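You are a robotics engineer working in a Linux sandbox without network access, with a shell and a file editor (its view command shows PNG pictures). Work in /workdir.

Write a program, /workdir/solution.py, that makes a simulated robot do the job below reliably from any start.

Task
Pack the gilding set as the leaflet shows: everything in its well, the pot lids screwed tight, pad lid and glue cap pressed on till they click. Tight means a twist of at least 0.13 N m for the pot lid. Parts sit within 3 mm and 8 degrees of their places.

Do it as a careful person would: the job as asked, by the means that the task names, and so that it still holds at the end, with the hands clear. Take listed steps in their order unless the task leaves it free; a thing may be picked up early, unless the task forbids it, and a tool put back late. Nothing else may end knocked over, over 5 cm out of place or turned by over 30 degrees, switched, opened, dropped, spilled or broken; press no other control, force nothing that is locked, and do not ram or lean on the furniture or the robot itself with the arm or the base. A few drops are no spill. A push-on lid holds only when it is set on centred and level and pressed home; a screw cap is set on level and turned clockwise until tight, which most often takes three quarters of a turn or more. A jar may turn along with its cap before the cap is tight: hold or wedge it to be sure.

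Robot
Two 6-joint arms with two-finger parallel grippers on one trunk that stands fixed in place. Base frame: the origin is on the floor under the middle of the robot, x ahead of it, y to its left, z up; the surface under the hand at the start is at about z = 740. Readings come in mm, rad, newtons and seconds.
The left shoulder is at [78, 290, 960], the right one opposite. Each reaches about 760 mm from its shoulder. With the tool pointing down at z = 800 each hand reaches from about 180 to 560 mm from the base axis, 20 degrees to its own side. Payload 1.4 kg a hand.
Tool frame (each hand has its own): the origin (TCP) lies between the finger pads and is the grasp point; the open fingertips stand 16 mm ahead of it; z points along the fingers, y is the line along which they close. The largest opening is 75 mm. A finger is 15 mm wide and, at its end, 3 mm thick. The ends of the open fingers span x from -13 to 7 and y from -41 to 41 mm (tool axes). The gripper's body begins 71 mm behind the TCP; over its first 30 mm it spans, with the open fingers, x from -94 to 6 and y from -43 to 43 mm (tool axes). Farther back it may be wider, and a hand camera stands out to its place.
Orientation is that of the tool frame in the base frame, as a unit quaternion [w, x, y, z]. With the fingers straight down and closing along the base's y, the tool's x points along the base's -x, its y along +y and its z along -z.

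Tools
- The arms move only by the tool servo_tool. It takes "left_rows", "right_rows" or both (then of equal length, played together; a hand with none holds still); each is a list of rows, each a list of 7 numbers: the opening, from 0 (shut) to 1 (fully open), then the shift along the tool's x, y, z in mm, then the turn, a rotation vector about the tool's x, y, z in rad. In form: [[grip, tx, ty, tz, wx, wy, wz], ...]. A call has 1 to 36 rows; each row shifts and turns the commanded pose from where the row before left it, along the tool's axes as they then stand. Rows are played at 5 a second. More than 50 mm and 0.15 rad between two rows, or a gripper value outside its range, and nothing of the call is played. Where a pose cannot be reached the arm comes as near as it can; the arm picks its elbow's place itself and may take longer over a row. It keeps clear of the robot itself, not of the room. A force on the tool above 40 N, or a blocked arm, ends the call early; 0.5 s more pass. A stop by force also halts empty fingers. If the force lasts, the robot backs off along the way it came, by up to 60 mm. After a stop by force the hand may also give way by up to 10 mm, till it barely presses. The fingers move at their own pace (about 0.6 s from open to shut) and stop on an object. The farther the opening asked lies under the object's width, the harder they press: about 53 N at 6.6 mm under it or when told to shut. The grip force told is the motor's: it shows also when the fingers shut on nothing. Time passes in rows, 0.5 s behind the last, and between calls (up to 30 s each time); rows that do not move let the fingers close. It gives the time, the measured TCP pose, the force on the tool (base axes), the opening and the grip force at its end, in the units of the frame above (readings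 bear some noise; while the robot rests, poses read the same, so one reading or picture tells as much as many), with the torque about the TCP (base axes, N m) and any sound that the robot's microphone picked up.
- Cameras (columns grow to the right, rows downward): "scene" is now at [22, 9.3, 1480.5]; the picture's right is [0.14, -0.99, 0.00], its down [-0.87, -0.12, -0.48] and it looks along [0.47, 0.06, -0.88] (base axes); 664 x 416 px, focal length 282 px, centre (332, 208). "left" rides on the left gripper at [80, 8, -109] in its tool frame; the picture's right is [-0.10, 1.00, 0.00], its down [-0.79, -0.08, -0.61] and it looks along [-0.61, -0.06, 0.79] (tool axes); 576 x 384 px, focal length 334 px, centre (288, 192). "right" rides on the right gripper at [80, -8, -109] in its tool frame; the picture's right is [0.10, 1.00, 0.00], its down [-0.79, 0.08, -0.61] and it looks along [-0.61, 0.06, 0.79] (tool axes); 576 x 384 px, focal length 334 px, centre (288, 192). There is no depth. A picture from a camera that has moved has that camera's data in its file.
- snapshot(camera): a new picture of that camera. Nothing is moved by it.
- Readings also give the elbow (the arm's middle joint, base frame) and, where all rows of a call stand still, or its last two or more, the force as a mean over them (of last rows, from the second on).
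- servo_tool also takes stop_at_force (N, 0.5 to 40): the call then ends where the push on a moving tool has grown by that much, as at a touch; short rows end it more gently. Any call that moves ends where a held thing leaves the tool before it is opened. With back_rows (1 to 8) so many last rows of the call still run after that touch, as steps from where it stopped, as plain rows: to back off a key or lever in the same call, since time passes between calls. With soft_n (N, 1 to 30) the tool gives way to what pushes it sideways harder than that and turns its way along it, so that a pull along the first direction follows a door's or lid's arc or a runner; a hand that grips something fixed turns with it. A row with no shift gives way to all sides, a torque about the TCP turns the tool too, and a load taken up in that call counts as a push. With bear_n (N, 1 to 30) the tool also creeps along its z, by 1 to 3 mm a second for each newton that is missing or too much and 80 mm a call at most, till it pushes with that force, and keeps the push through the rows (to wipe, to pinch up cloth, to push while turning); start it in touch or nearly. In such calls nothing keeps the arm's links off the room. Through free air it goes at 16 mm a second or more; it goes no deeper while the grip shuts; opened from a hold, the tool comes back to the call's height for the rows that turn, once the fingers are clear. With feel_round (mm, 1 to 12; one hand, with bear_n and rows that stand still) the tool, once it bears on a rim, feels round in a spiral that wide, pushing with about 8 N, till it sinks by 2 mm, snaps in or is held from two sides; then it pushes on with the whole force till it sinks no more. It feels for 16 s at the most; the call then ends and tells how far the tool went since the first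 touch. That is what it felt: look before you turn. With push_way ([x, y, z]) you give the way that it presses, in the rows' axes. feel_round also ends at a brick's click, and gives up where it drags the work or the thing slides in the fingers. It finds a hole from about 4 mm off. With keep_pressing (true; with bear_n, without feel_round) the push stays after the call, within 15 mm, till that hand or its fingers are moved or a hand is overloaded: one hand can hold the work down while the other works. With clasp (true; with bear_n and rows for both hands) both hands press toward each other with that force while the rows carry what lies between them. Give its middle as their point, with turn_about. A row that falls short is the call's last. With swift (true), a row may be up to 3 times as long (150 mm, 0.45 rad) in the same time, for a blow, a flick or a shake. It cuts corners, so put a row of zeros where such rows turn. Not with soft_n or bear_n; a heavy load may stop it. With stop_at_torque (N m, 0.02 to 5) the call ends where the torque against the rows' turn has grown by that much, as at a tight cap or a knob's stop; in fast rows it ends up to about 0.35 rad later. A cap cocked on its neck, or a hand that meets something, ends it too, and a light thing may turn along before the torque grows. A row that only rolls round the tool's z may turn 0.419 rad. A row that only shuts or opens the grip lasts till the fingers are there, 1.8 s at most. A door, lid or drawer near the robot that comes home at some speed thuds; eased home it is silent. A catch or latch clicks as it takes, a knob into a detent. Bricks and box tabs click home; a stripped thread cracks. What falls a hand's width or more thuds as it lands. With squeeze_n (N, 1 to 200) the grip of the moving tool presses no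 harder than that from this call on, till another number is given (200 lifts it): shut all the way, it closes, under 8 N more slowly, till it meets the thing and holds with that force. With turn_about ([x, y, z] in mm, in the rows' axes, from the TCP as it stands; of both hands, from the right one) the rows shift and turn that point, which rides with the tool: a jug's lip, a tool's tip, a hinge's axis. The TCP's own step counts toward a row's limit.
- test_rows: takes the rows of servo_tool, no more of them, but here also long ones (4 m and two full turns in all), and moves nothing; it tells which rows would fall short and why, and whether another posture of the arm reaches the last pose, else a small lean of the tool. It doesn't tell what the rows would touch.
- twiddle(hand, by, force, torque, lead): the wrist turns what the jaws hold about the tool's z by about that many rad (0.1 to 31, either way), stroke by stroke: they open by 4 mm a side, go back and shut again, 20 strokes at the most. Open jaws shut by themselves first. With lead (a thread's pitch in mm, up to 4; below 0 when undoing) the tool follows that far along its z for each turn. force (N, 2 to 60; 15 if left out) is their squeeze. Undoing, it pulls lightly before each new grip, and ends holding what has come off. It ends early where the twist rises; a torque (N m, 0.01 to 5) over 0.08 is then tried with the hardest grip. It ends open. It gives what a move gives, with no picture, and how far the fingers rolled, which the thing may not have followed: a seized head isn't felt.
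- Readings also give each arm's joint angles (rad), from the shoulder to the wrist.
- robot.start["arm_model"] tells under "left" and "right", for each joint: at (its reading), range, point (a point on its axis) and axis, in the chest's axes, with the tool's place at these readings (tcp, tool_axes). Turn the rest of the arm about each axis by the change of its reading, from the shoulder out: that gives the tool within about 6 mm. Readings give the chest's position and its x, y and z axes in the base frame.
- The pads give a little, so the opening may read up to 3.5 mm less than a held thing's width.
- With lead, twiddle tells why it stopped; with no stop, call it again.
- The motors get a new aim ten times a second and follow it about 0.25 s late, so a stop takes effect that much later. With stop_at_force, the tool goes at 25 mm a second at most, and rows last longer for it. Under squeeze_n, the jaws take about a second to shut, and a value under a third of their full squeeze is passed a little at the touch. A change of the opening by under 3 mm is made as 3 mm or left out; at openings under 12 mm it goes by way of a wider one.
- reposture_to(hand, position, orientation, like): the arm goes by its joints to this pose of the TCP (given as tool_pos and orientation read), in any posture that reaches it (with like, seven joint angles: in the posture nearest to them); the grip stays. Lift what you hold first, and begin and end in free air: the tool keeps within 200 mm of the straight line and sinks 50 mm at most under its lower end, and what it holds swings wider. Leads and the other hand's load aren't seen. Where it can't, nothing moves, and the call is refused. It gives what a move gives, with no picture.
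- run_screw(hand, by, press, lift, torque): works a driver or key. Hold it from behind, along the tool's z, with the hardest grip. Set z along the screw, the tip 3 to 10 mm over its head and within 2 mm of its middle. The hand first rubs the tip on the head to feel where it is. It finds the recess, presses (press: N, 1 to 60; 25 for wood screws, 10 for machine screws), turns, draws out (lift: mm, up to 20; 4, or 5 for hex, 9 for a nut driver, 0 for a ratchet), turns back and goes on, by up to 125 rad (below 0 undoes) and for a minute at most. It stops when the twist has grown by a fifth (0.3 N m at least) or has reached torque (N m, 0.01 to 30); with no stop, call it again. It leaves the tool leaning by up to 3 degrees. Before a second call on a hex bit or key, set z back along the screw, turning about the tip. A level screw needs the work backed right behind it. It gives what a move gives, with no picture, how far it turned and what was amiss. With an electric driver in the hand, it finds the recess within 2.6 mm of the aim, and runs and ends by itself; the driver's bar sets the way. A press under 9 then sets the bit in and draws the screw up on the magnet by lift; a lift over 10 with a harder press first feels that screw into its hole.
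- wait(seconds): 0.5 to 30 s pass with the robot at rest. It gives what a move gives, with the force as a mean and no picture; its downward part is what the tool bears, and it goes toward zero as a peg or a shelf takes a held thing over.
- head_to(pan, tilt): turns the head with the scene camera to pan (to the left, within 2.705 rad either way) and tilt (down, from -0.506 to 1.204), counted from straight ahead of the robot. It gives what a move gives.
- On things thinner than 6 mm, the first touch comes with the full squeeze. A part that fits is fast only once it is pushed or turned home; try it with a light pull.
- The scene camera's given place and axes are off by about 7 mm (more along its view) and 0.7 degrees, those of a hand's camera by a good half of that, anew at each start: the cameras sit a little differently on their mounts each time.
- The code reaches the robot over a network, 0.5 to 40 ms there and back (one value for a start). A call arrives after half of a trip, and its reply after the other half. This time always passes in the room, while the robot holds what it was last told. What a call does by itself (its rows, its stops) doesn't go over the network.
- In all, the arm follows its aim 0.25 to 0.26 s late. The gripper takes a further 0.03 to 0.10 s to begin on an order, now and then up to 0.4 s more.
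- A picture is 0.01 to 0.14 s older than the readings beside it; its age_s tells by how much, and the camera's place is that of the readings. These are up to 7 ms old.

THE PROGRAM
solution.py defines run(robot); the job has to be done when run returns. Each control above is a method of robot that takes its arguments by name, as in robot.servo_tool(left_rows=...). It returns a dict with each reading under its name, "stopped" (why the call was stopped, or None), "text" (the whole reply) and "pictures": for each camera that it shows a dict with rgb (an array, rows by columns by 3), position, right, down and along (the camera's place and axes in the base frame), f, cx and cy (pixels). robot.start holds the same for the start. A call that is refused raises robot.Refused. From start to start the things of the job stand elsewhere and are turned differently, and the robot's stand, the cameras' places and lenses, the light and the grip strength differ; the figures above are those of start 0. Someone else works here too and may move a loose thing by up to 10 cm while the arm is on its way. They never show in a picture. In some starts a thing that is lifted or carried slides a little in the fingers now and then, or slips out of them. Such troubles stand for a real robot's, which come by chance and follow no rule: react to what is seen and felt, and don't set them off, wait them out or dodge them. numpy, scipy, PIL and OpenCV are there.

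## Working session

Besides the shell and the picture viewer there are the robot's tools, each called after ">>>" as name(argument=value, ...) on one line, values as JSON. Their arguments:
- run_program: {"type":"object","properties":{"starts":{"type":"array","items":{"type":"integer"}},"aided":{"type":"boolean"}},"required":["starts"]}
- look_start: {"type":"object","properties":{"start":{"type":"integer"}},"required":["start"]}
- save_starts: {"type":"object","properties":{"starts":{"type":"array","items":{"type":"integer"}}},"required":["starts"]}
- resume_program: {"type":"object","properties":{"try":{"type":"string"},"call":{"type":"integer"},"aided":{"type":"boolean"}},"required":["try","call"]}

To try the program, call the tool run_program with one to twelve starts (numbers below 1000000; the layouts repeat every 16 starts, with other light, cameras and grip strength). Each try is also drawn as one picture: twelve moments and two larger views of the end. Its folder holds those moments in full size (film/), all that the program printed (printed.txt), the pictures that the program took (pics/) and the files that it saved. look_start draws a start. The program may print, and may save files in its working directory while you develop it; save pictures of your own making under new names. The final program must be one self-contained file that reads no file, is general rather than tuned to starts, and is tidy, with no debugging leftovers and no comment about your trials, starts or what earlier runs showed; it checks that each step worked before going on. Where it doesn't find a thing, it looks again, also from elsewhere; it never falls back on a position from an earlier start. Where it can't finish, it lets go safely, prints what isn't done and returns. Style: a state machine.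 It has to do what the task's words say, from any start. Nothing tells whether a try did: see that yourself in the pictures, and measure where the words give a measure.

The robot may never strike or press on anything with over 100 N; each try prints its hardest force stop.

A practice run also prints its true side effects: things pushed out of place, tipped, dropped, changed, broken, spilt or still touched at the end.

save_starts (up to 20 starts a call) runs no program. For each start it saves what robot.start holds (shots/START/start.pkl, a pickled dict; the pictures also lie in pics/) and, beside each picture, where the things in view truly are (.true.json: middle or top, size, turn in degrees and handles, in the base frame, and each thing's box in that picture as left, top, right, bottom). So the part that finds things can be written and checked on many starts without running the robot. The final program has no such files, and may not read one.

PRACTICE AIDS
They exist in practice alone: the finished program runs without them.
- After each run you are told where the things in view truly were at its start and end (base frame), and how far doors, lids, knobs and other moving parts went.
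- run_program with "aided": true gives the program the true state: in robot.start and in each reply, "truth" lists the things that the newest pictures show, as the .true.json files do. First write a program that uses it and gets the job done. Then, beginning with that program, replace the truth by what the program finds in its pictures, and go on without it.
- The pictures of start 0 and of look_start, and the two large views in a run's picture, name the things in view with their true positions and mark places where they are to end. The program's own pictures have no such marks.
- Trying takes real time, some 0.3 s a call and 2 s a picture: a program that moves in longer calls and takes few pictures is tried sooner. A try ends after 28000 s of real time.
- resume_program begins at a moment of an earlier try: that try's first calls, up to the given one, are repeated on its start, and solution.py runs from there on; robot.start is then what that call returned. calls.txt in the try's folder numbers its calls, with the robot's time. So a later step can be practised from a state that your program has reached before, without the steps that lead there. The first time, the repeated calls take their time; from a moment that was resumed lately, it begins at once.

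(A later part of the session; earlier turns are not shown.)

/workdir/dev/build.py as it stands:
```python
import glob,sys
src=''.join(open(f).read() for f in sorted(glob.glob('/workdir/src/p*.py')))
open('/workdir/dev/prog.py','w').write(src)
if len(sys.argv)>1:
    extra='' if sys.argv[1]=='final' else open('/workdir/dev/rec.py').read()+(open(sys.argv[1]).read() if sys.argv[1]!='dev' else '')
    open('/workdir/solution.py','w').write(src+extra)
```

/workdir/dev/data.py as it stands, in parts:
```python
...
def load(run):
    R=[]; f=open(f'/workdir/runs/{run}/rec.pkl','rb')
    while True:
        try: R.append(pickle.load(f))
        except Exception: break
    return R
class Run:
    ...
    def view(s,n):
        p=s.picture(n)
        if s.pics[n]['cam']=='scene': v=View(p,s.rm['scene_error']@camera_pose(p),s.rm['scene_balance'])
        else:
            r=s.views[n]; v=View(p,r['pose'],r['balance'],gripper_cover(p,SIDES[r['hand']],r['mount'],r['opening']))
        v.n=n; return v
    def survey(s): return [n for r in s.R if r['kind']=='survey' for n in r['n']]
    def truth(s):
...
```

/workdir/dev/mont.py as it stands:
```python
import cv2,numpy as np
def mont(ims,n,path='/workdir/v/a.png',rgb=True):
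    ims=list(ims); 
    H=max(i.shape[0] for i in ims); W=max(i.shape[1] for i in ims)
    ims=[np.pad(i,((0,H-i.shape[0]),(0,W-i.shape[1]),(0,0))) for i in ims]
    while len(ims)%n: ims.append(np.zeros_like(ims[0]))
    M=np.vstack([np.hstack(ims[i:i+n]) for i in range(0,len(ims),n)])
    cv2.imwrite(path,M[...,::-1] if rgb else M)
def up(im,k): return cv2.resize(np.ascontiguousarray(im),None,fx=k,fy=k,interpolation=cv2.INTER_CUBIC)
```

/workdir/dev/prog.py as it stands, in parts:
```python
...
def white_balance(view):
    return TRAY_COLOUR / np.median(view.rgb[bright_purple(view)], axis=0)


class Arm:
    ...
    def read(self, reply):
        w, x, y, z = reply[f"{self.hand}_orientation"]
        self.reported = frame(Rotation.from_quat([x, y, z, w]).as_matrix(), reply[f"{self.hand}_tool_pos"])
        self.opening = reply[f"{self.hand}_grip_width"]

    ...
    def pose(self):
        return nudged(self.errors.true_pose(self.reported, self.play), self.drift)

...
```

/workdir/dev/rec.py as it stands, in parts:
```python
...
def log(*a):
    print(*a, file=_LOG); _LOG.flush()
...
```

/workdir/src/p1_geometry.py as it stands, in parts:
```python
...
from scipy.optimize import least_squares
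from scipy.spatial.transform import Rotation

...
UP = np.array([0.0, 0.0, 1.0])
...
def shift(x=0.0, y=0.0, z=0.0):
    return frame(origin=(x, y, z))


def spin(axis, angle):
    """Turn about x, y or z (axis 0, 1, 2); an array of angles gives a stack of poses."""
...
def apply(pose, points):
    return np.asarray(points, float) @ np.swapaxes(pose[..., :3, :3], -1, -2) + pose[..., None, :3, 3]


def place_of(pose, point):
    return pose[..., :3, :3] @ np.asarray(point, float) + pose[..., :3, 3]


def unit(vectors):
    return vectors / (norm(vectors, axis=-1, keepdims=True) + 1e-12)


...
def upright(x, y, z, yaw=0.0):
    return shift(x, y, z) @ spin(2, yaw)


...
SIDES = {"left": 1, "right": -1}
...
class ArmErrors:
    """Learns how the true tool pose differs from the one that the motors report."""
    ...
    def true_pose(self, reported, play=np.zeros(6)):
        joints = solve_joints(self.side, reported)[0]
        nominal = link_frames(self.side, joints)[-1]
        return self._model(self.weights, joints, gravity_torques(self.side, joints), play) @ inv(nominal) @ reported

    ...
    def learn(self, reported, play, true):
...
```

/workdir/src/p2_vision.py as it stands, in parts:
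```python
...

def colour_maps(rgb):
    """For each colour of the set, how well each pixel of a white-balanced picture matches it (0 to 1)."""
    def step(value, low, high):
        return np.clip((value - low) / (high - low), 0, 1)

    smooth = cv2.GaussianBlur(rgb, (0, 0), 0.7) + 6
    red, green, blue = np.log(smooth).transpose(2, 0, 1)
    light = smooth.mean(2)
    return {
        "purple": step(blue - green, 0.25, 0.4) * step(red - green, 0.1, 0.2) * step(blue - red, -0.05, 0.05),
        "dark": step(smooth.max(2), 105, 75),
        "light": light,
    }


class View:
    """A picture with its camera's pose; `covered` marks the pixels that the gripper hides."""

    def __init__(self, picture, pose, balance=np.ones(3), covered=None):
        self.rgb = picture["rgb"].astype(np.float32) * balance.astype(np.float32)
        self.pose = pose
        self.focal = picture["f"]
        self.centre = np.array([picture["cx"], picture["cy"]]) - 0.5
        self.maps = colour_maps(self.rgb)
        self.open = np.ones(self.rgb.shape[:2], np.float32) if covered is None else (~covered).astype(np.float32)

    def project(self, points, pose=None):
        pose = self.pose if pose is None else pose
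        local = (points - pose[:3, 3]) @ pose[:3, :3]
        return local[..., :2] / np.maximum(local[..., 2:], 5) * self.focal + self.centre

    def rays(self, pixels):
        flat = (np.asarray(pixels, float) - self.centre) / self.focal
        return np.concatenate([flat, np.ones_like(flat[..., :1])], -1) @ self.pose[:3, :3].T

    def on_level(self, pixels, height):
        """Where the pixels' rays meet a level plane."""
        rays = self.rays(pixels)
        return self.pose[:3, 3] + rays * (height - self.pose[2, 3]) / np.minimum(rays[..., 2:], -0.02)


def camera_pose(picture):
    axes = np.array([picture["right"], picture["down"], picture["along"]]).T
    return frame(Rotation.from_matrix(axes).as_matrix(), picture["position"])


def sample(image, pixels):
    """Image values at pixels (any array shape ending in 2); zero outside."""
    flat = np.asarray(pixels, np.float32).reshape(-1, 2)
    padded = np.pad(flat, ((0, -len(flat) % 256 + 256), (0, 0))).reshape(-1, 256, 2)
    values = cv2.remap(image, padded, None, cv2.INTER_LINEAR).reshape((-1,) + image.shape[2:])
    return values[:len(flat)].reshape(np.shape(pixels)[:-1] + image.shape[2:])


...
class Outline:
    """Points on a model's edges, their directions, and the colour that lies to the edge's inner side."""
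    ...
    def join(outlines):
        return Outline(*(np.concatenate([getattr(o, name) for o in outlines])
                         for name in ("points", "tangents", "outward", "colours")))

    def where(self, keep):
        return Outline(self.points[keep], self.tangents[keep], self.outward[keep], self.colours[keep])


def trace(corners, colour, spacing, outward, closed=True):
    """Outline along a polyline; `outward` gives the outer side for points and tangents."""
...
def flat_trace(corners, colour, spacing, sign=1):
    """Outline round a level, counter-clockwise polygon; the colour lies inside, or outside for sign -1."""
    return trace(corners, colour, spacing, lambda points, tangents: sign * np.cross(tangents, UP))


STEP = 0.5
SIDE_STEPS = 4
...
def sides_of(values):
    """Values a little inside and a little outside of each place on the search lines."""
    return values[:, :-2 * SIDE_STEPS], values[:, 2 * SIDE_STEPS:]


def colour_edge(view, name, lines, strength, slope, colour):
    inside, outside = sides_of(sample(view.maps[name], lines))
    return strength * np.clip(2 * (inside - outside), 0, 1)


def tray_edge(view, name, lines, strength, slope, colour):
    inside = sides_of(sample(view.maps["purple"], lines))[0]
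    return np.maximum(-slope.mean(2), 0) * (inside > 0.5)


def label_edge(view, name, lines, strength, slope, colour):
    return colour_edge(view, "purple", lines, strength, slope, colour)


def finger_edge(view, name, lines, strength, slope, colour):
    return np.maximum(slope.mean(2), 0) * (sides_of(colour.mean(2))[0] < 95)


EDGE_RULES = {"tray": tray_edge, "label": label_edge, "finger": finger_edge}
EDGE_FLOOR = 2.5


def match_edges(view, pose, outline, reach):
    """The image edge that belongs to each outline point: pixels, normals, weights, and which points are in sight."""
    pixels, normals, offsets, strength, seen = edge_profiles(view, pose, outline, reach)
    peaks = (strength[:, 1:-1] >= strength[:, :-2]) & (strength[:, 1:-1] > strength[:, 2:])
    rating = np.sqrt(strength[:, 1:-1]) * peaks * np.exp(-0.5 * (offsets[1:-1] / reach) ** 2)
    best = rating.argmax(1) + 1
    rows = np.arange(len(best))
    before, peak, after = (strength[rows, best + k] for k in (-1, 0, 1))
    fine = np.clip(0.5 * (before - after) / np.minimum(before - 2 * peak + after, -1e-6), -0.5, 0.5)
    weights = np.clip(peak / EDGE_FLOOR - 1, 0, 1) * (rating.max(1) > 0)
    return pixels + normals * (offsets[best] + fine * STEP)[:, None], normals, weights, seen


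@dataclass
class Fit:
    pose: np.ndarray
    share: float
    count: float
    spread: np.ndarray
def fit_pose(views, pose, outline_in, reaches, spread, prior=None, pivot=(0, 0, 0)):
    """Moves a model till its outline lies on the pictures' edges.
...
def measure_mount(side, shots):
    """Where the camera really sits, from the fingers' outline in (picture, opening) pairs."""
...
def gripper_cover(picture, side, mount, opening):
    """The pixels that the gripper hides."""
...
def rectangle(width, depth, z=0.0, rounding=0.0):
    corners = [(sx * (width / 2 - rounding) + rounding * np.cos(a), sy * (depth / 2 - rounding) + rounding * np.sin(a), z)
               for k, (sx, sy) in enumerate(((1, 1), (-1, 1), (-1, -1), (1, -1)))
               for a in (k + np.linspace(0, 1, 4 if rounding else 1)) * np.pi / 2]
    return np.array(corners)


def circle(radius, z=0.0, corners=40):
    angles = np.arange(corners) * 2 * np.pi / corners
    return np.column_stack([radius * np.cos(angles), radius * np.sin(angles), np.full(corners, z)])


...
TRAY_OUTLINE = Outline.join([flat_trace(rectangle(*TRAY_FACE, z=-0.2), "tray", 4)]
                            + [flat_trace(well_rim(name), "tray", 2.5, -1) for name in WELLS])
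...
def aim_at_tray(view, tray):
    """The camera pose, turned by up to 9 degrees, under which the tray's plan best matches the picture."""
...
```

View /workdir/v/a.png

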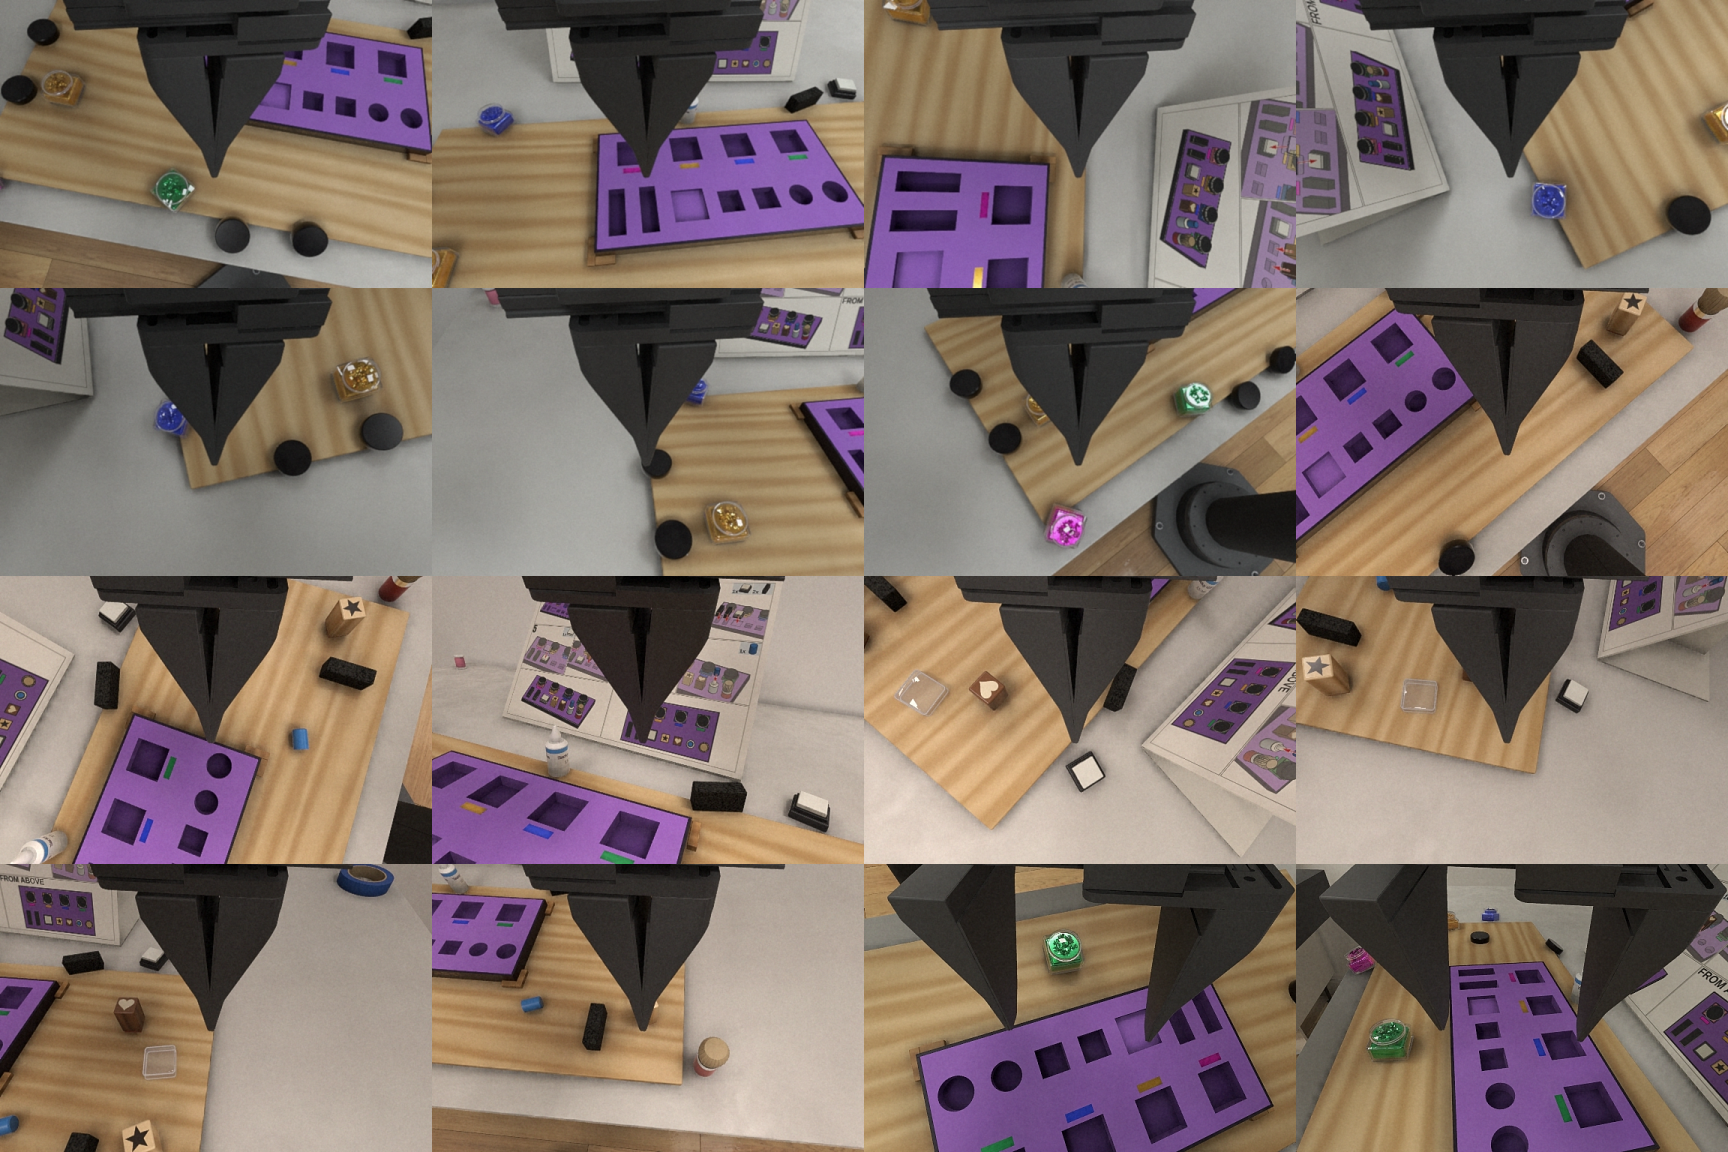

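```bash
cd /workdir; cat > dev/conv6.py <<'E'
# converts the 006 close-up logs into calibrated views
from data import *
out=[]
for run,TR in(('006_start1',(482,0)),('006_start4',(432,100))):
    L=pickle.load(open(f'/workdir/runs/{run}/log.pkl','rb')); tray=upright(*TR,768,-np.pi/2); things=L[-1]['things']
    for h,side in SIDES.items():
        G=[e for e in L if e['tag']=='grip' and e['cam']==h]
        mount,sh=measure_mount(side,[(e['pic'],e['r'][h+'_grip_width']) for e in G[:4]])
        from base import pose
        rm=inv(pose(G[0]['r'],h))@camera_pose(G[0]['pic']); err=ArmErrors(side); bal=None
        for e in L:
            if e['cam']!=h or e['tag'] in('grip','other'): continue
            rep=camera_pose(e['pic'])@inv(rm); cov=gripper_cover(e['pic'],side,mount,75)
            if bal is None: bal=white_balance(View(e['pic'],rep,covered=cov))
            v=View(e['pic'],err.true_pose(rep)@mount,bal,cov)
            if e['tag']=='tray': v.pose=aim_at_tray(v,tray)
            f=fit_pose([v],tray,lambda *_:TRAY_OUTLINE,(16,10,6,3,2,1.5) if e['tag']=='tray' else (8,4,2,1.5),[8,8,8,.03,.03,.03],pivot=place_of(inv(tray),v.pose[:3,3]))
            good=f.share>.7 and f.count>150
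            if good: v.pose=tray@inv(f.pose)@v.pose; err.learn(rep,np.zeros(6),v.pose@inv(mount))
            print(run,h,e['tag'],good,end='; ')
            if e['tag']!='tray': out.append(dict(run=run,tag=e['tag'],pic=e['pic'],pose=v.pose,bal=bal,cov=cov,things=list(things.values()),tray=tray,good=good))
pickle.dump(out,open('close.pkl','wb'))
E
cd dev; python conv6.py | tr ';' '\n' | grep -c True
cat > ../src/p3_parts.py <<'E'


# ----------------------------------------------------------------------------------------------- the parts

class Solid:
    """A convex piece of a part.  Its colour names the rule by which its silhouette is looked for."""

    def __init__(self, corners, colour=None):
        self.corners, self.colour = corners, colour
        self.planes = np.unique(ConvexHull(corners).equations.round(4), axis=0)

    def silhouette(self, eye, spacing):
        middle = self.corners.mean(0)
        along = unit(middle - eye)
        across = unit(np.cross(along, [0.6, 0.8, 0.01]))
        rays = self.corners - eye
        flat = rays @ np.array([across, np.cross(along, across)]).T / (rays @ along)[:, None]
        rim = self.corners[cv2.convexHull((1000 * flat).astype(np.float32), returnPoints=False)[:, 0]]
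        return trace(rim, self.colour, spacing, lambda points, tangents: unit(np.cross(tangents, points - eye)))

    def hides(self, points, eye, behind=False):
        """Whether the solid lies before the points as seen from the eye, or also behind them."""
        height = points @ self.planes[:, :3].T + self.planes[:, 3] + 0.25
        climb = (eye - points) @ self.planes[:, :3].T
        crossing = -height / np.where(abs(climb) < 1e-9, 1e-9, climb)
        enter = np.where(climb < 0, crossing, -np.inf).max(1)
        return np.where(climb >= 0, crossing, np.inf).min(1) > (enter if behind else np.maximum(enter, 0))


def block(width, depth, bottom, top, rounding=0.0, bevel=0.0):
    levels = [(bottom, bevel), (bottom + bevel, 0), (top - bevel, 0), (top, bevel)] if bevel else [(bottom, 0), (top, 0)]
    return np.vstack([rectangle(width - 2 * cut, depth - 2 * cut, z, max(rounding - cut, 0)) for z, cut in levels])


def turned(*profile):
    return np.vstack([circle(radius, z, 28) for radius, z in profile])


def ring(radius, z, colour, upward):
    """The edge of a band round a turned part; `upward` is 1 if the colour lies below it, -1 if above."""
    return trace(circle(radius, z), colour, 1.5, lambda points, _: np.tile(upward * UP, (len(points), 1)))


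def star_shape(radius, z):
    angles = np.pi / 2 + np.arange(10) * np.pi / 5
    return np.column_stack([np.cos(angles), np.sin(angles), np.zeros(10)]) * np.tile([radius, 0.42 * radius], 5)[:, None] + [0, 0, z]


def heart_shape(scale, offset, z):
    t = -np.linspace(0, 2 * np.pi, 48, endpoint=False)
    y = 13 * np.cos(t) - 5 * np.cos(2 * t) - 2 * np.cos(3 * t) - np.cos(4 * t)
    return np.column_stack([16 * np.sin(t) ** 3 * scale, y * scale + offset, np.full(len(t), z)])


@dataclass(eq=False)
class Kind:
    """What a sort of part looks like."""
    name: str
    size: tuple
    symmetry: int
    solids: list
    marks: list = field(default_factory=list)

    def outline(self, view, pose):
        """The edges that a camera can see of the part."""
        eye = place_of(inv(pose), view.pose[:3, 3])
        spacing = max(1.5, 2.5 * norm(eye) / view.focal)
        outlines = []
        for solid in self.solids:
            if solid.colour:
                outline = solid.silhouette(eye, spacing)
                hidden = [other.hides(outline.points, eye, other.colour == solid.colour) for other in self.solids if other is not solid]
                outlines.append(outline.where(~np.any(hidden, 0)) if hidden else outline)
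        for mark in self.marks:
            seen = np.arange(len(mark.points)) % round(spacing / 1.5) == 0
            for solid in self.solids:
                seen &= ~solid.hides(mark.points, eye)
            outlines.append(mark.where(seen))
        return Outline.join(outlines)


def make_kinds(D):
    def pot(colour):
        return Kind(f"{colour} pot", (36, 36, 30), 4,
                [Solid(block(D['pw'], D['pw'], D['p0'], D['p1'], D['pr'], D['pb']), colour), Solid(turned((D['hr'], 15), (D['hr'], D['h1'])), colour)],
                [flat_trace(circle(D['rr'], D['rz']), "ridge", 1.5)])
    return {k.name: k for k in [*map(pot, ("magenta", "gold", "blue", "green")),
    Kind("lid", (38, 38, 11), ROUND, [Solid(turned((D['lr'], 0), (D['lr'], D['l1']), (D['lr'] - 0.8, D['l1'] + 0.8)), "black")], [flat_trace(circle(D['lr2'], D['l2']), "brim", 1.5)]),
    Kind("sponge", (51, 17, 25), 2, [Solid(block(D['sl'], D['sw'], 0, D['sh'], 1.5, 1), "black")]),
    Kind("pad", (35, 35, 19), 4, [Solid(block(D['dw'], D['dw'], 0, D['d1'], D['dr'], 1), "black"), Solid(block(D['ew'], D['ew'], 5, D['e1'], 2), "black"), Solid(block(D['fw'], D['fw'], D['e1'], D['f1'], D['fr']), "white")]),
    Kind("pad lid", (35, 35, 12), 4, [], [flat_trace(rectangle(D['cw'], D['cw'], D['c0'], D['cr']), "ridge", 1.5), flat_trace(rectangle(D['cw2'], D['cw2'], D['c1'], D['cr']), "ridge", 1.5)]),
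    Kind("star", (24, 24, 42), 1, [Solid(block(D['tw'], D['tw'], 0, D['th'], 1.5, 1), "any")], [flat_trace(star_shape(D['sr'], D['th']), "black", 1.5)]),
    Kind("heart", (24, 24, 42), 1, [Solid(block(D['tw'], D['tw'], 0, D['th'], 1.5, 1), "brown")], [flat_trace(heart_shape(D['hs'], D['ho'], D['th']), "cream", 1.5)]),
    Kind("brush", (26, 26, 63), ROUND, [Solid(turned((D['br'] - 1, 0), (D['br'], 1), (D['br'], D['b1'])), "red"), Solid(turned((D['br'], D['b1']), (D['br'], D['b2'])), "any"),
         Solid(turned((D['u0'], D['b2']), (D['u1'], D['z1']), (D['u2'], D['z2']), (D['u3'], D['z3']), (3, D['z4'])), "any")], [ring(D['br'], D['b1'], "red", 1)]),
    Kind("dropper", (24, 24, 60), ROUND, [Solid(turned((D['gr'] - 1, 0), (D['gr'], 1), (D['gr'], D['g1']), (D['g2r'], D['g2'])), "any"), Solid(turned((D['nr'], D['g2']), (D['nr'], D['n1']), (D['n2r'], D['n2'])), "any")],
         [ring(D['gr'], D['a0'], "sky", -1), ring(D['gr'], D['a1'], "sky", 1)]),
    Kind("cap", (16, 16, 22), ROUND, [Solid(turned((D['kr'], 0), (D['kr'], D['k1'] - 1), (D['kr'] - 1, D['k1'])), "sky")])]}


ROUND = 24
DIMS = dict(pw=32, p0=2, p1=20, pr=2, pb=1.5, hr=14, h1=27, rr=16.3, rz=29.3, lr=18.8, l1=10.2, lr2=18.8, l2=10, sl=51, sw=17, sh=25, dw=35, d1=9, dr=2.5, ew=31, e1=14, fw=28, f1=19, fr=2,
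            cw=34, cw2=34, c0=0.5, c1=11.5, cr=3, tw=24, th=42, sr=10.5, hs=0.58, ho=1.5, br=13, b1=32, b2=40, u0=12, u1=15, z1=52, u2=14, z2=57, u3=9.5, z3=61, z4=63,
            gr=12, g1=36, g2r=7, g2=41, nr=6, n1=46, n2r=1.5, n2=60, a0=29, a1=34, kr=8, k1=22)
KINDS = make_kinds(DIMS)
E
python - <<'E'
p='/workdir/src/p1_geometry.py'; s=open(p).read()
s=s.replace("from scipy.spatial.transform","from scipy.spatial import ConvexHull\nfrom scipy.spatial.transform"); open(p,'w').write(s)
p='/workdir/src/p2_vision.py'; s=open(p).read()
old=s[s.index("def colour_maps"):s.index("class View")]
new='''def ramp(value, low, high):
    return np.clip((value - low) / (high - low), 0, 1)


def colour_maps(rgb):
    """For each colour of the set, how well each pixel of a white-balanced picture matches it (0 to 1)."""
    smooth = cv2.GaussianBlur(rgb, (0, 0), 0.7) + 6
    red, green, blue = np.log(smooth).transpose(2, 0, 1)
    red, blue = red - green, blue - green
    light = smooth.mean(2) / np.percentile(smooth[::4, ::4].mean(2), 75)
    return {
        "purple": ramp(blue, 0.25, 0.4) * ramp(red, 0.1, 0.2) * ramp(blue - red, -0.05, 0.05),
        "magenta": ramp(red, 0.45, 0.75) * ramp(blue, 0.25, 0.5) * ramp(red - blue, -0.12, 0),
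        "gold": ramp(blue, -0.52, -0.72) * ramp(red, 0.62, 0.52) * ramp(red, 0.05, 0.15),
        "blue": ramp(blue, 0.35, 0.6) * ramp(red, 0.2, 0.08) * ramp(red, -0.42, -0.3),
        "green": ramp(red, -0.12, -0.35) * ramp(blue, 0.05, -0.1),
        "sky": ramp(red, -0.22, -0.4) * ramp(blue, 0.12, 0.25),
        "red": ramp(red, 0.6, 0.85) * ramp(blue, 0.35, 0.2) * ramp(blue, -0.45, -0.3),
        "brown": ramp(red, 0.36, 0.46) * ramp(blue, -0.2, -0.33) * ramp(light, 0.8, 0.65),
        "black": ramp(light, 0.62, 0.42) * ramp(np.hypot(red, blue), 0.42, 0.28),
        "white": ramp(light, 0.55, 0.8) * ramp(np.hypot(red, blue), 0.25, 0.15),
    }


'''
s=s.replace(old,new)
old=s[s.index("def colour_edge"):s.index("EDGE_FLOOR")]
new='''def colour_edge(view, name, lines, strength, slope, colour):
    inside, outside = sides_of(sample(view.maps[name], lines))
    return strength * np.clip(2 * (inside - outside), 0, 1)


def tint_edge(view, name, lines, strength, slope, colour):
    """The edge of a pot's filling, which shows by its hue rather than by its brightness."""
    hue = colour @ np.float32(TINTS[name]) / (colour.mean(2) + 20)
    fall = -gaussian_filter1d(hue, 0.75 / STEP, axis=1, order=1)[:, SIDE_STEPS:-SIDE_STEPS] / STEP
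    return colour_edge(view, name, lines, 100 * np.maximum(fall, 0), slope, colour)


def dark_edge(view, name, lines, strength, slope, colour):
    return np.maximum(slope.mean(2), 0) * sides_of(sample(view.maps["black"], lines))[0]


def light_edge(view, name, lines, strength, slope, colour):
    return np.maximum(-slope.mean(2), 0) * sides_of(sample(view.maps["black" if name == "white" else "brown"], lines))[1]


def brim_edge(view, name, lines, strength, slope, colour):
    return strength * sides_of(sample(view.maps["black"], lines))[0]


def ridge(view, name, lines, strength, slope, colour):
    bend = gaussian_filter1d(colour.min(2), 1.2 / STEP, axis=1, order=2)[:, SIDE_STEPS:-SIDE_STEPS] / STEP ** 2
    return 1.5 * np.maximum(-bend, 0)


def any_edge(view, name, lines, strength, slope, colour):
    return strength


def tray_edge(view, name, lines, strength, slope, colour):
    inside = sides_of(sample(view.maps["purple"], lines))[0]
    return np.maximum(-slope.mean(2), 0) * (inside > 0.5)


def finger_edge(view, name, lines, strength, slope, colour):
    return np.maximum(slope.mean(2), 0) * (sides_of(colour.mean(2))[0] < 95)


TINTS = {"magenta": (0.4, -0.8, 0.4), "gold": (0.5, 0.3, -0.8), "blue": (-0.4, -0.4, 0.8), "green": (-0.7, 0.7, 0.0)}
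EDGE_RULES = {"tray": tray_edge, "finger": finger_edge, "black": dark_edge, "white": light_edge, "cream": light_edge,
              "brim": brim_edge, "ridge": ridge, "any": any_edge, **dict.fromkeys(TINTS, tint_edge)}
'''
s=s.replace(old,new); open(p,'w').write(s)
E
python build.py
cat > ov.py <<'E'
from data import *
from mont import *
NAMES={'pot lid':'lid','set sponge':'sponge','felt glue pad':'pad','glue pad lid':'pad lid','new star stamp':'star','new heart stamp':'heart','stubby dusting brush':'brush','tacky glue dropper':'dropper','dropper cap':'cap',**{f'{c} flake pot':f'{c} pot' for c in('magenta','gold','blue','green')}}
def overlay(v,kind,pose,px=288,show=True,half=None):
    c=v.project(place_of(pose,(0,0,kind.size[2]/2))); d=norm(v.pose[:3,3]-pose[:3,3])
    r=int((half or (norm(kind.size)*.55))*v.focal/d); k=px/(2*r)
    M=np.array([[-k,0,px/2+k*c[0]],[0,-k,px/2+k*c[1]]]); im=cv2.warpAffine(np.clip(v.rgb,0,255).astype(np.uint8),M,(px,px),flags=cv2.INTER_CUBIC)
    if show:
        o=kind.outline(v,pose)
        if len(o.points):
          t,n,w,seen=match_edges(v,pose,o,1.5); P=v.project(apply(pose,o.points))
          for p,q,ww,s in zip(P,t,w,seen):
            a=M@[*p,1]; cv2.circle(im,(int(a[0]*4),int(a[1]*4)),4,(90,90,255) if not s else (0,255,0) if ww>.5 and norm(p-q)<1 else (255,0,0),-1,cv2.LINE_AA,2)
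    return im
def truth_poses(t,kind):
    c=t.get('world',t['centre']); y=t.get('wyaw',np.radians(t['yaw']))
    if t['tilt']<3: return [upright(*c,y+k*np.pi/2)@shift(z=-kind.size[2]/2) for k in range(4 if kind.symmetry<4 else 1)]
    P=[]
    for a in np.arange(0,6.28,.2618 if t['tilt']>60 else np.pi/2):
        if t['tilt']>60: P.append(upright(*c,a)@spin(1,np.radians(t['tilt']))@shift(z=-kind.size[2]/2))
        else: P.append(upright(*c,a)@spin(1,np.radians(t['tilt']))@spin(2,y-a)@shift(z=-kind.size[2]/2))
    return P
E
cat > dims.py <<'E'
from ov import *
C=pickle.load(open('close.pkl','rb')); obs=[]
for e in C:
    v=View(e['pic'],e['pose'],e['bal'],e['cov'])
    for t in e['things']:
        if t['name'] not in NAMES: continue
        k=KINDS[NAMES[t['name']]]; p=v.project(np.array(t['centre'])); d=norm(v.pose[:3,3]-t['centre'])
        if not(30<p[0]<546 and 30<p[1]<354 and d<260 and v.open[int(p[1]),int(p[0])]): continue
        f=max((fit_pose([v],P,k.outline,(8,4,2,1.5),[4,4,1.5,*[.01 if t['tilt']<3 else .06]*2,.1],pivot=(0,0,k.size[2]/2)) for P in truth_poses(t,k)),key=lambda f:f.count)
        obs.append((k.name,v,f,t,d,e['run']))
pickle.dump([(n,v,f,t,d,r) for n,v,f,t,d,r in obs for v.maps in [v.maps]],open('/tmp/obs.pkl','wb'))
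ims=[]
for n in KINDS:
    O=sorted([o for o in obs if o[0]==n],key=lambda o:o[4]); print(n,len(O),[round(o[2].share,2) for o in O][:10])
    ims+=[overlay(o[1],KINDS[n],o[2].pose) for o in O[:1 if 'pot' in n else 2]+(O[4:6] if n=='lid' else [])]
mont(ims,6)
E
python dims.py
```

```text
44
magenta pot 6 [np.float64(0.43), np.float64(0.39), np.float64(0.36), np.float64(0.41), np.float64(0.47), np.float64(0.38)]
gold pot 11 [np.float64(0.31), np.float64(0.33), np.float64(0.45), np.float64(0.45), np.float64(0.4), np.float64(0.34), np.float64(0.34), np.float64(0.48), np.float64(0.42), np.float64(0.57)]
blue pot 9 [np.float64(0.48), np.float64(0.53), np.float64(0.66), np.float64(0.62), np.float64(0.54), np.float64(0.56), np.float64(0.55), np.float64(0.54), np.float64(0.52)]
green pot 9 [np.float64(0.29), np.float64(0.0), np.float64(0.0), np.float64(0.61), np.float64(0.55), np.float64(0.34), np.float64(0.0), np.float64(0.3), np.float64(0.51)]
lid 30 [np.float64(0.77), np.float64(0.72), np.float64(0.76), np.float64(0.83), np.float64(0.77), np.float64(0.77), np.float64(0.78), np.float64(0.78), np.float64(0.8), np.float64(0.69)]
sponge 15 [np.float64(1.0), np.float64(1.0), np.float64(0.98), np.float64(0.96), np.float64(1.0), np.float64(0.99), np.float64(1.0), np.float64(1.0), np.float64(1.0), np.float64(0.94)]
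pad 7 [np.float64(0.69), np.float64(0.55), np.float64(0.52), np.float64(0.59), np.float64(0.55), np.float64(0.64), np.float64(0.63)]
pad lid 4 [np.float64(0.99), np.float64(1.0), np.float64(0.79), np.float64(1.0)]
star 10 [np.float64(0.59), np.float64(0.58), np.float64(0.86), np.float64(0.79), np.float64(0.73), np.float64(0.49), np.float64(0.75), np.float64(0.84), np.float64(0.74), np.float64(0.79)]
heart 10 [np.float64(0.23), np.float64(0.36), np.float64(0.46), np.float64(0.52), np.float64(0.39), np.float64(0.24), np.float64(0.24), np.float64(0.04), np.float64(0.3), np.float64(0.35)]
brush 7 [np.float64(0.62), np.float64(0.26), np.float64(0.28), np.float64(0.32), np.float64(0.7), np.float64(0.29), np.float64(0.62)]
dropper 6 [np.float64(0.65), np.float64(0.56), np.float64(0.38), np.float64(0.63), np.float64(0.56), np.float64(0.56)]
cap 2 [np.float64(0.52), np.float64(0.8)]
```

View /workdir/v/a.png

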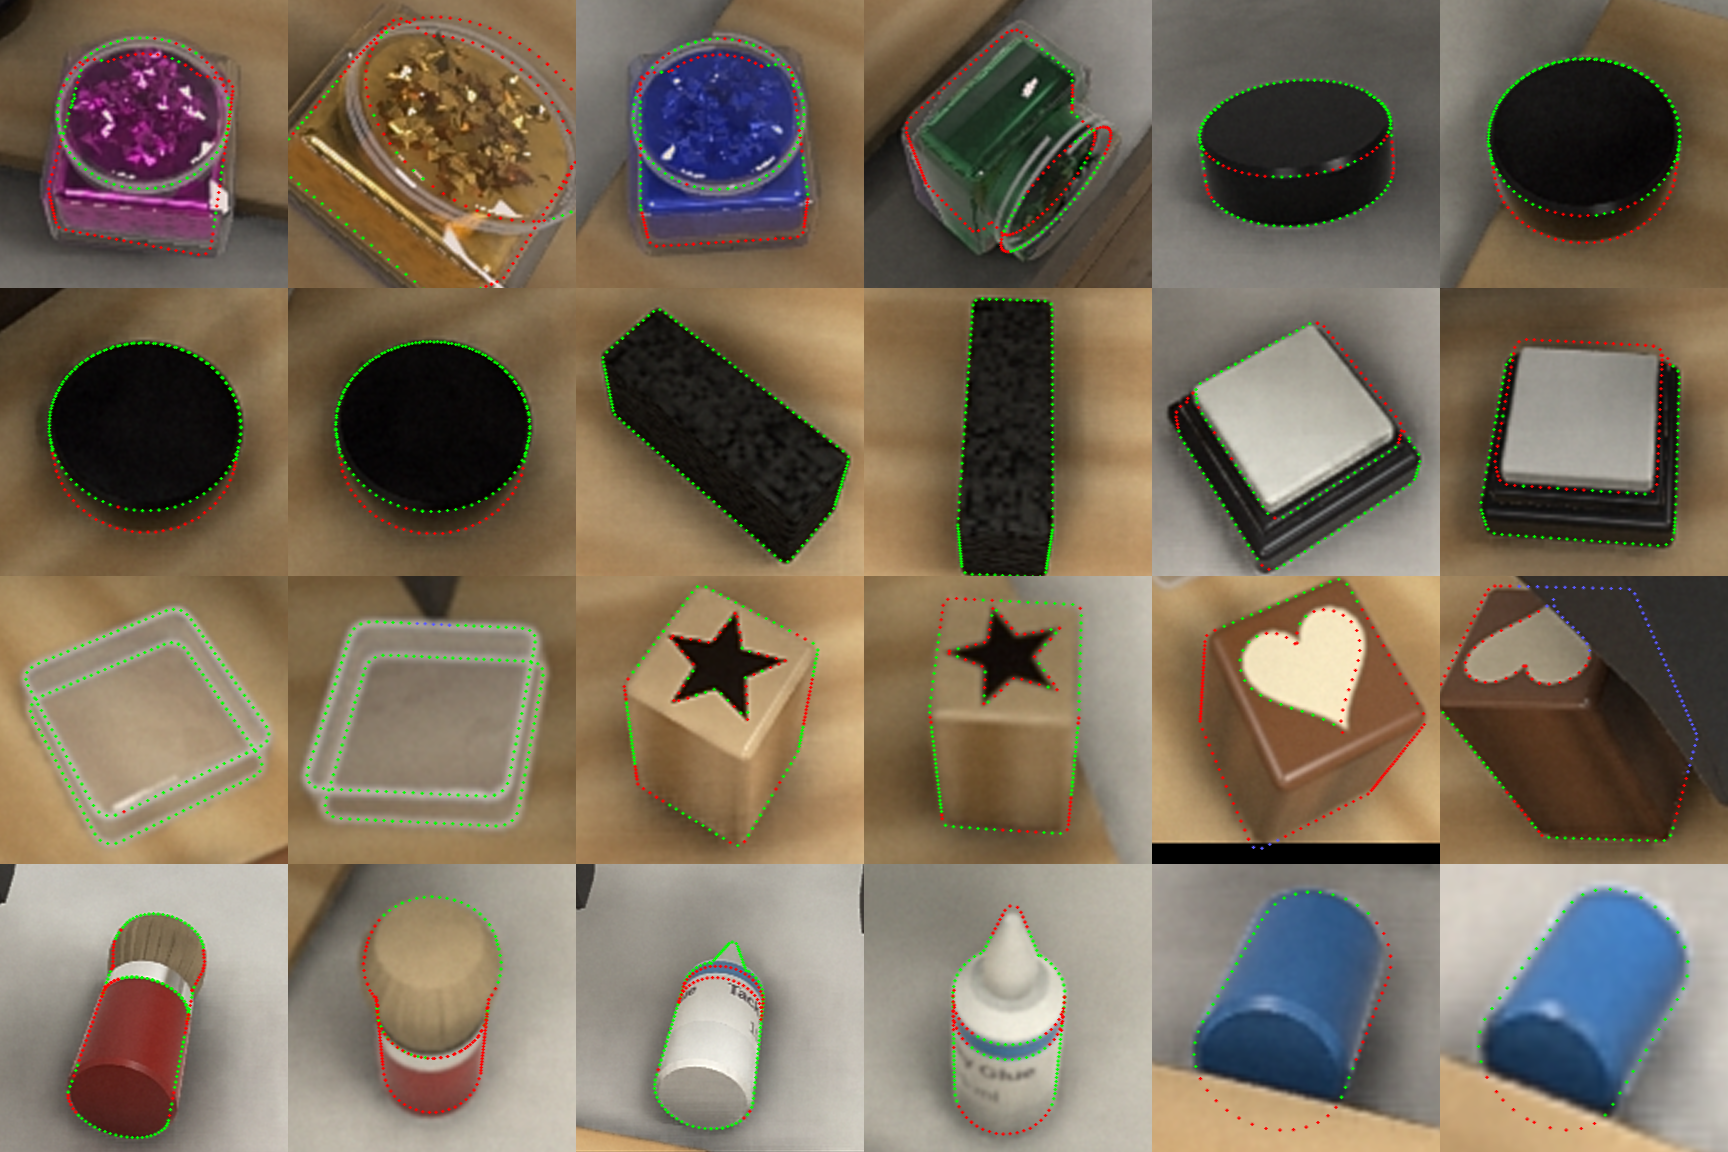

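```bash
cd /workdir/dev; cat > gather.py <<'E'
from ov import *
obs=[]
def add(v,things,run,tray):
    f=fit_pose([v],tray,lambda *_:TRAY_OUTLINE,(8,4,2,1.5),[2,2,2,.006,.006,.006],pivot=place_of(inv(tray),v.pose[:3,3]))
    good=f.share>.7 and f.count>200
    if good: v.pose=tray@inv(f.pose)@v.pose
    for t in things:
        if t['name'] not in NAMES: continue
        k=KINDS[NAMES[t['name']]]; c=np.array(t.get('world',t['centre'])); p=v.project(c); d=norm(v.pose[:3,3]-c)
        r=int(norm(k.size)*.6*v.focal/d)+8; x,y=int(p[0]),int(p[1])
        if not(r*.7<x<576-r*.7 and r*.7<y<384-r*.7 and d<330): continue
        x0,y0=max(x-r-8,0),max(y-r-8,0); sl=np.s_[y0:y+r+8,x0:x+r+8]
        if v.open[max(y-r//2,0):y+r//2,max(x-r//2,0):x+r//2].mean()<.97: continue
        obs.append(dict(name=k.name,rgb=v.rgb[sl].astype(np.float16),open=v.open[sl]>0,level=np.percentile(v.rgb[::4,::4].mean(2)+6,75),pose=v.pose,f=v.focal,centre=v.centre-[x0,y0],t=t,d=d,run=run,good=good))
for e in pickle.load(open('close.pkl','rb')): add(View(e['pic'],e['pose'],e['bal'],e['cov']),e['things'],e['run'],e['tray'])
for s in range(8):
    r=Run(f'009_start{s}'); T=r.truth()
    for n in r.views:
        if n in r.survey() or sum(1 for m in r.views if m<n and r.views[m]['hand']==r.views[n]['hand'])>3: add(r.view(n),T,r.run,r.room.tray)
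pickle.dump(obs,open('obs.pkl','wb'))
import collections; print(collections.Counter(o['name'] for o in obs))
E
cat >> ov.py <<'E'
class Crop(View):
    def __init__(s,o):
        s.rgb=o['rgb'].astype(np.float32); s.pose=o['pose']; s.focal=o['f']; s.centre=o['centre']; s.open=o['open'].astype(np.float32)
        s.maps=colour_maps(s.rgb,o['level'])
E
python - <<'E'
p='/workdir/src/p2_vision.py'; s=open(p).read()
s=s.replace("def colour_maps(rgb):","def colour_maps(rgb, level):").replace("light = smooth.mean(2) / np.percentile(smooth[::4, ::4].mean(2), 75)","light = smooth.mean(2) / level")
s=s.replace("self.maps = colour_maps(self.rgb)","self.maps = colour_maps(self.rgb, np.percentile(self.rgb[::4, ::4].mean(2), 75) + 6)")
open(p,'w').write(s)
E
python build.py; python gather.py
cat > stats.py <<'E'
from ov import *
obs=pickle.load(open('obs.pkl','rb')); S={}; rng=np.random.default_rng(0)
def put(name,v,o,px):
    sm=cv2.GaussianBlur(v.rgb,(0,0),.7)+6; c=sample(sm,px); c=c[c.min(1)>0]
    l=np.log(c); S.setdefault(name,[]).append(np.c_[l[:,0]-l[:,1],l[:,2]-l[:,1],c.mean(1)/o['level']])
for o in obs:
    v=Crop(o); k=KINDS[o['name']]; t=o['t']
    f=max((fit_pose([v],P,k.outline,(6,3,1.5),[2,2,1,*[.01 if t['tilt']<3 else .06]*2,.05],pivot=(0,0,k.size[2]/2)) for P in truth_poses(t,k)),key=lambda f:f.count)
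    o['fit']=f.pose; o['share']=f.share
    ol=k.outline(v,f.pose)
    if not len(ol.points) or f.share<.25: continue
    for c in np.unique(ol.colours):
        w=ol.where(ol.colours==c)
        if c in('any','ridge','brim'): continue
        put(f"{k.name}:{c}",v,o,v.project(apply(f.pose,w.points-w.outward*(1 if k.name in('star',) else 2))))
    if k.name=='lid': put('lidtop',v,o,v.project(apply(f.pose,circle(8,11,12))))
    if k.name in('sponge','lid','cap','pad lid'):
        P=f.pose[:3,3]+circle(34,0,16); put('ground',v,o,v.project(P))
    if k.name=='pad lid': put('padlidtop',v,o,v.project(apply(f.pose,circle(6,6,12))))
pickle.dump(obs,open('obs.pkl','wb'))
for n in sorted(S):
    a=np.vstack(S[n]); print(f'{n:22s}',len(a),*[np.percentile(a[:,i],[3,15,50,85,97]) for i in range(3)])
E
python stats.py
```

```text
Counter({'lid': 89, 'sponge': 44, 'pad': 28, 'green pot': 27, 'gold pot': 26, 'dropper': 26, 'blue pot': 23, 'pad lid': 22, 'cap': 21, 'heart': 20, 'brush': 20, 'magenta pot': 19, 'star': 14})
blue pot:blue          1758 [-0.14 -0.09 -0.    0.15  0.18] [-0.09  0.04  0.38  0.71  0.82] [0.46 0.54 0.62 0.77 0.94]
brush:red              1510 [0.04 0.09 0.37 0.77 0.93] [-0.37 -0.28 -0.1  -0.06 -0.04] [0.28 0.4  0.52 0.78 0.99]
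cap:sky                899 [-0.56 -0.52 -0.41 -0.19  0.06] [-0.05  0.2   0.33  0.37  0.39] [0.29 0.43 0.6  0.8  0.92]
dropper:sky            1107 [-0.36 -0.26 -0.04  0.03  0.06] [-0.09 -0.05  0.02  0.19  0.26] [0.53 0.62 0.82 1.02 1.24]
gold pot:gold          1862 [0.08 0.15 0.24 0.29 0.36] [-0.74 -0.62 -0.47 -0.25 -0.12] [0.47 0.58 0.7  0.88 1.2 ]
green pot:green        1722 [-0.76 -0.56 -0.21  0.01  0.07] [-0.56 -0.45 -0.35 -0.16 -0.06] [0.39 0.48 0.61 0.88 1.29]
ground                 2496 [0.01 0.03 0.17 0.21 0.23] [-0.4  -0.36 -0.31 -0.06 -0.03] [0.32 0.63 0.86 1.02 1.14]
heart:brown            641 [0.19 0.28 0.36 0.42 0.47] [-0.54 -0.48 -0.4  -0.33 -0.22] [0.22 0.25 0.35 0.46 0.63]
heart:cream            235 [0.05 0.06 0.07 0.08 0.3 ] [-0.28 -0.2  -0.18 -0.14 -0.13] [0.42 0.82 0.97 1.15 1.2 ]
lid:black              5898 [0.   0.03 0.08 0.21 0.27] [-0.47 -0.35 -0.06 -0.01  0.04] [0.13 0.18 0.24 0.38 0.56]
lidtop                 1068 [-0.01  0.01  0.04  0.07  0.09] [-0.07 -0.04 -0.01  0.02  0.05] [0.14 0.18 0.23 0.32 0.58]
magenta pot:magenta    1477 [0.14 0.31 0.61 0.93 1.1 ] [-0.12  0.03  0.37  0.74  0.92] [0.47 0.57 0.73 0.89 1.22]
pad:black              1697 [0.   0.02 0.06 0.14 0.2 ] [-0.32 -0.2  -0.08 -0.03 -0.  ] [0.17 0.2  0.29 0.56 1.09]
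pad:white              1546 [-0.01  0.01  0.02  0.05  0.09] [-0.16 -0.11 -0.06 -0.05 -0.04] [0.58 0.82 1.11 1.3  1.46]
padlidtop              252 [0.08 0.1  0.11 0.12 0.14] [-0.2  -0.18 -0.16 -0.13 -0.1 ] [0.63 0.69 0.78 0.98 1.21]
sponge:black           3712 [0.01 0.04 0.08 0.15 0.23] [-0.37 -0.24 -0.15 -0.09 -0.05] [0.08 0.11 0.17 0.24 0.31]
star:black             607 [0.07 0.12 0.16 0.26 0.35] [-0.49 -0.37 -0.26 -0.16 -0.09] [0.13 0.23 0.43 0.8  1.31]
```

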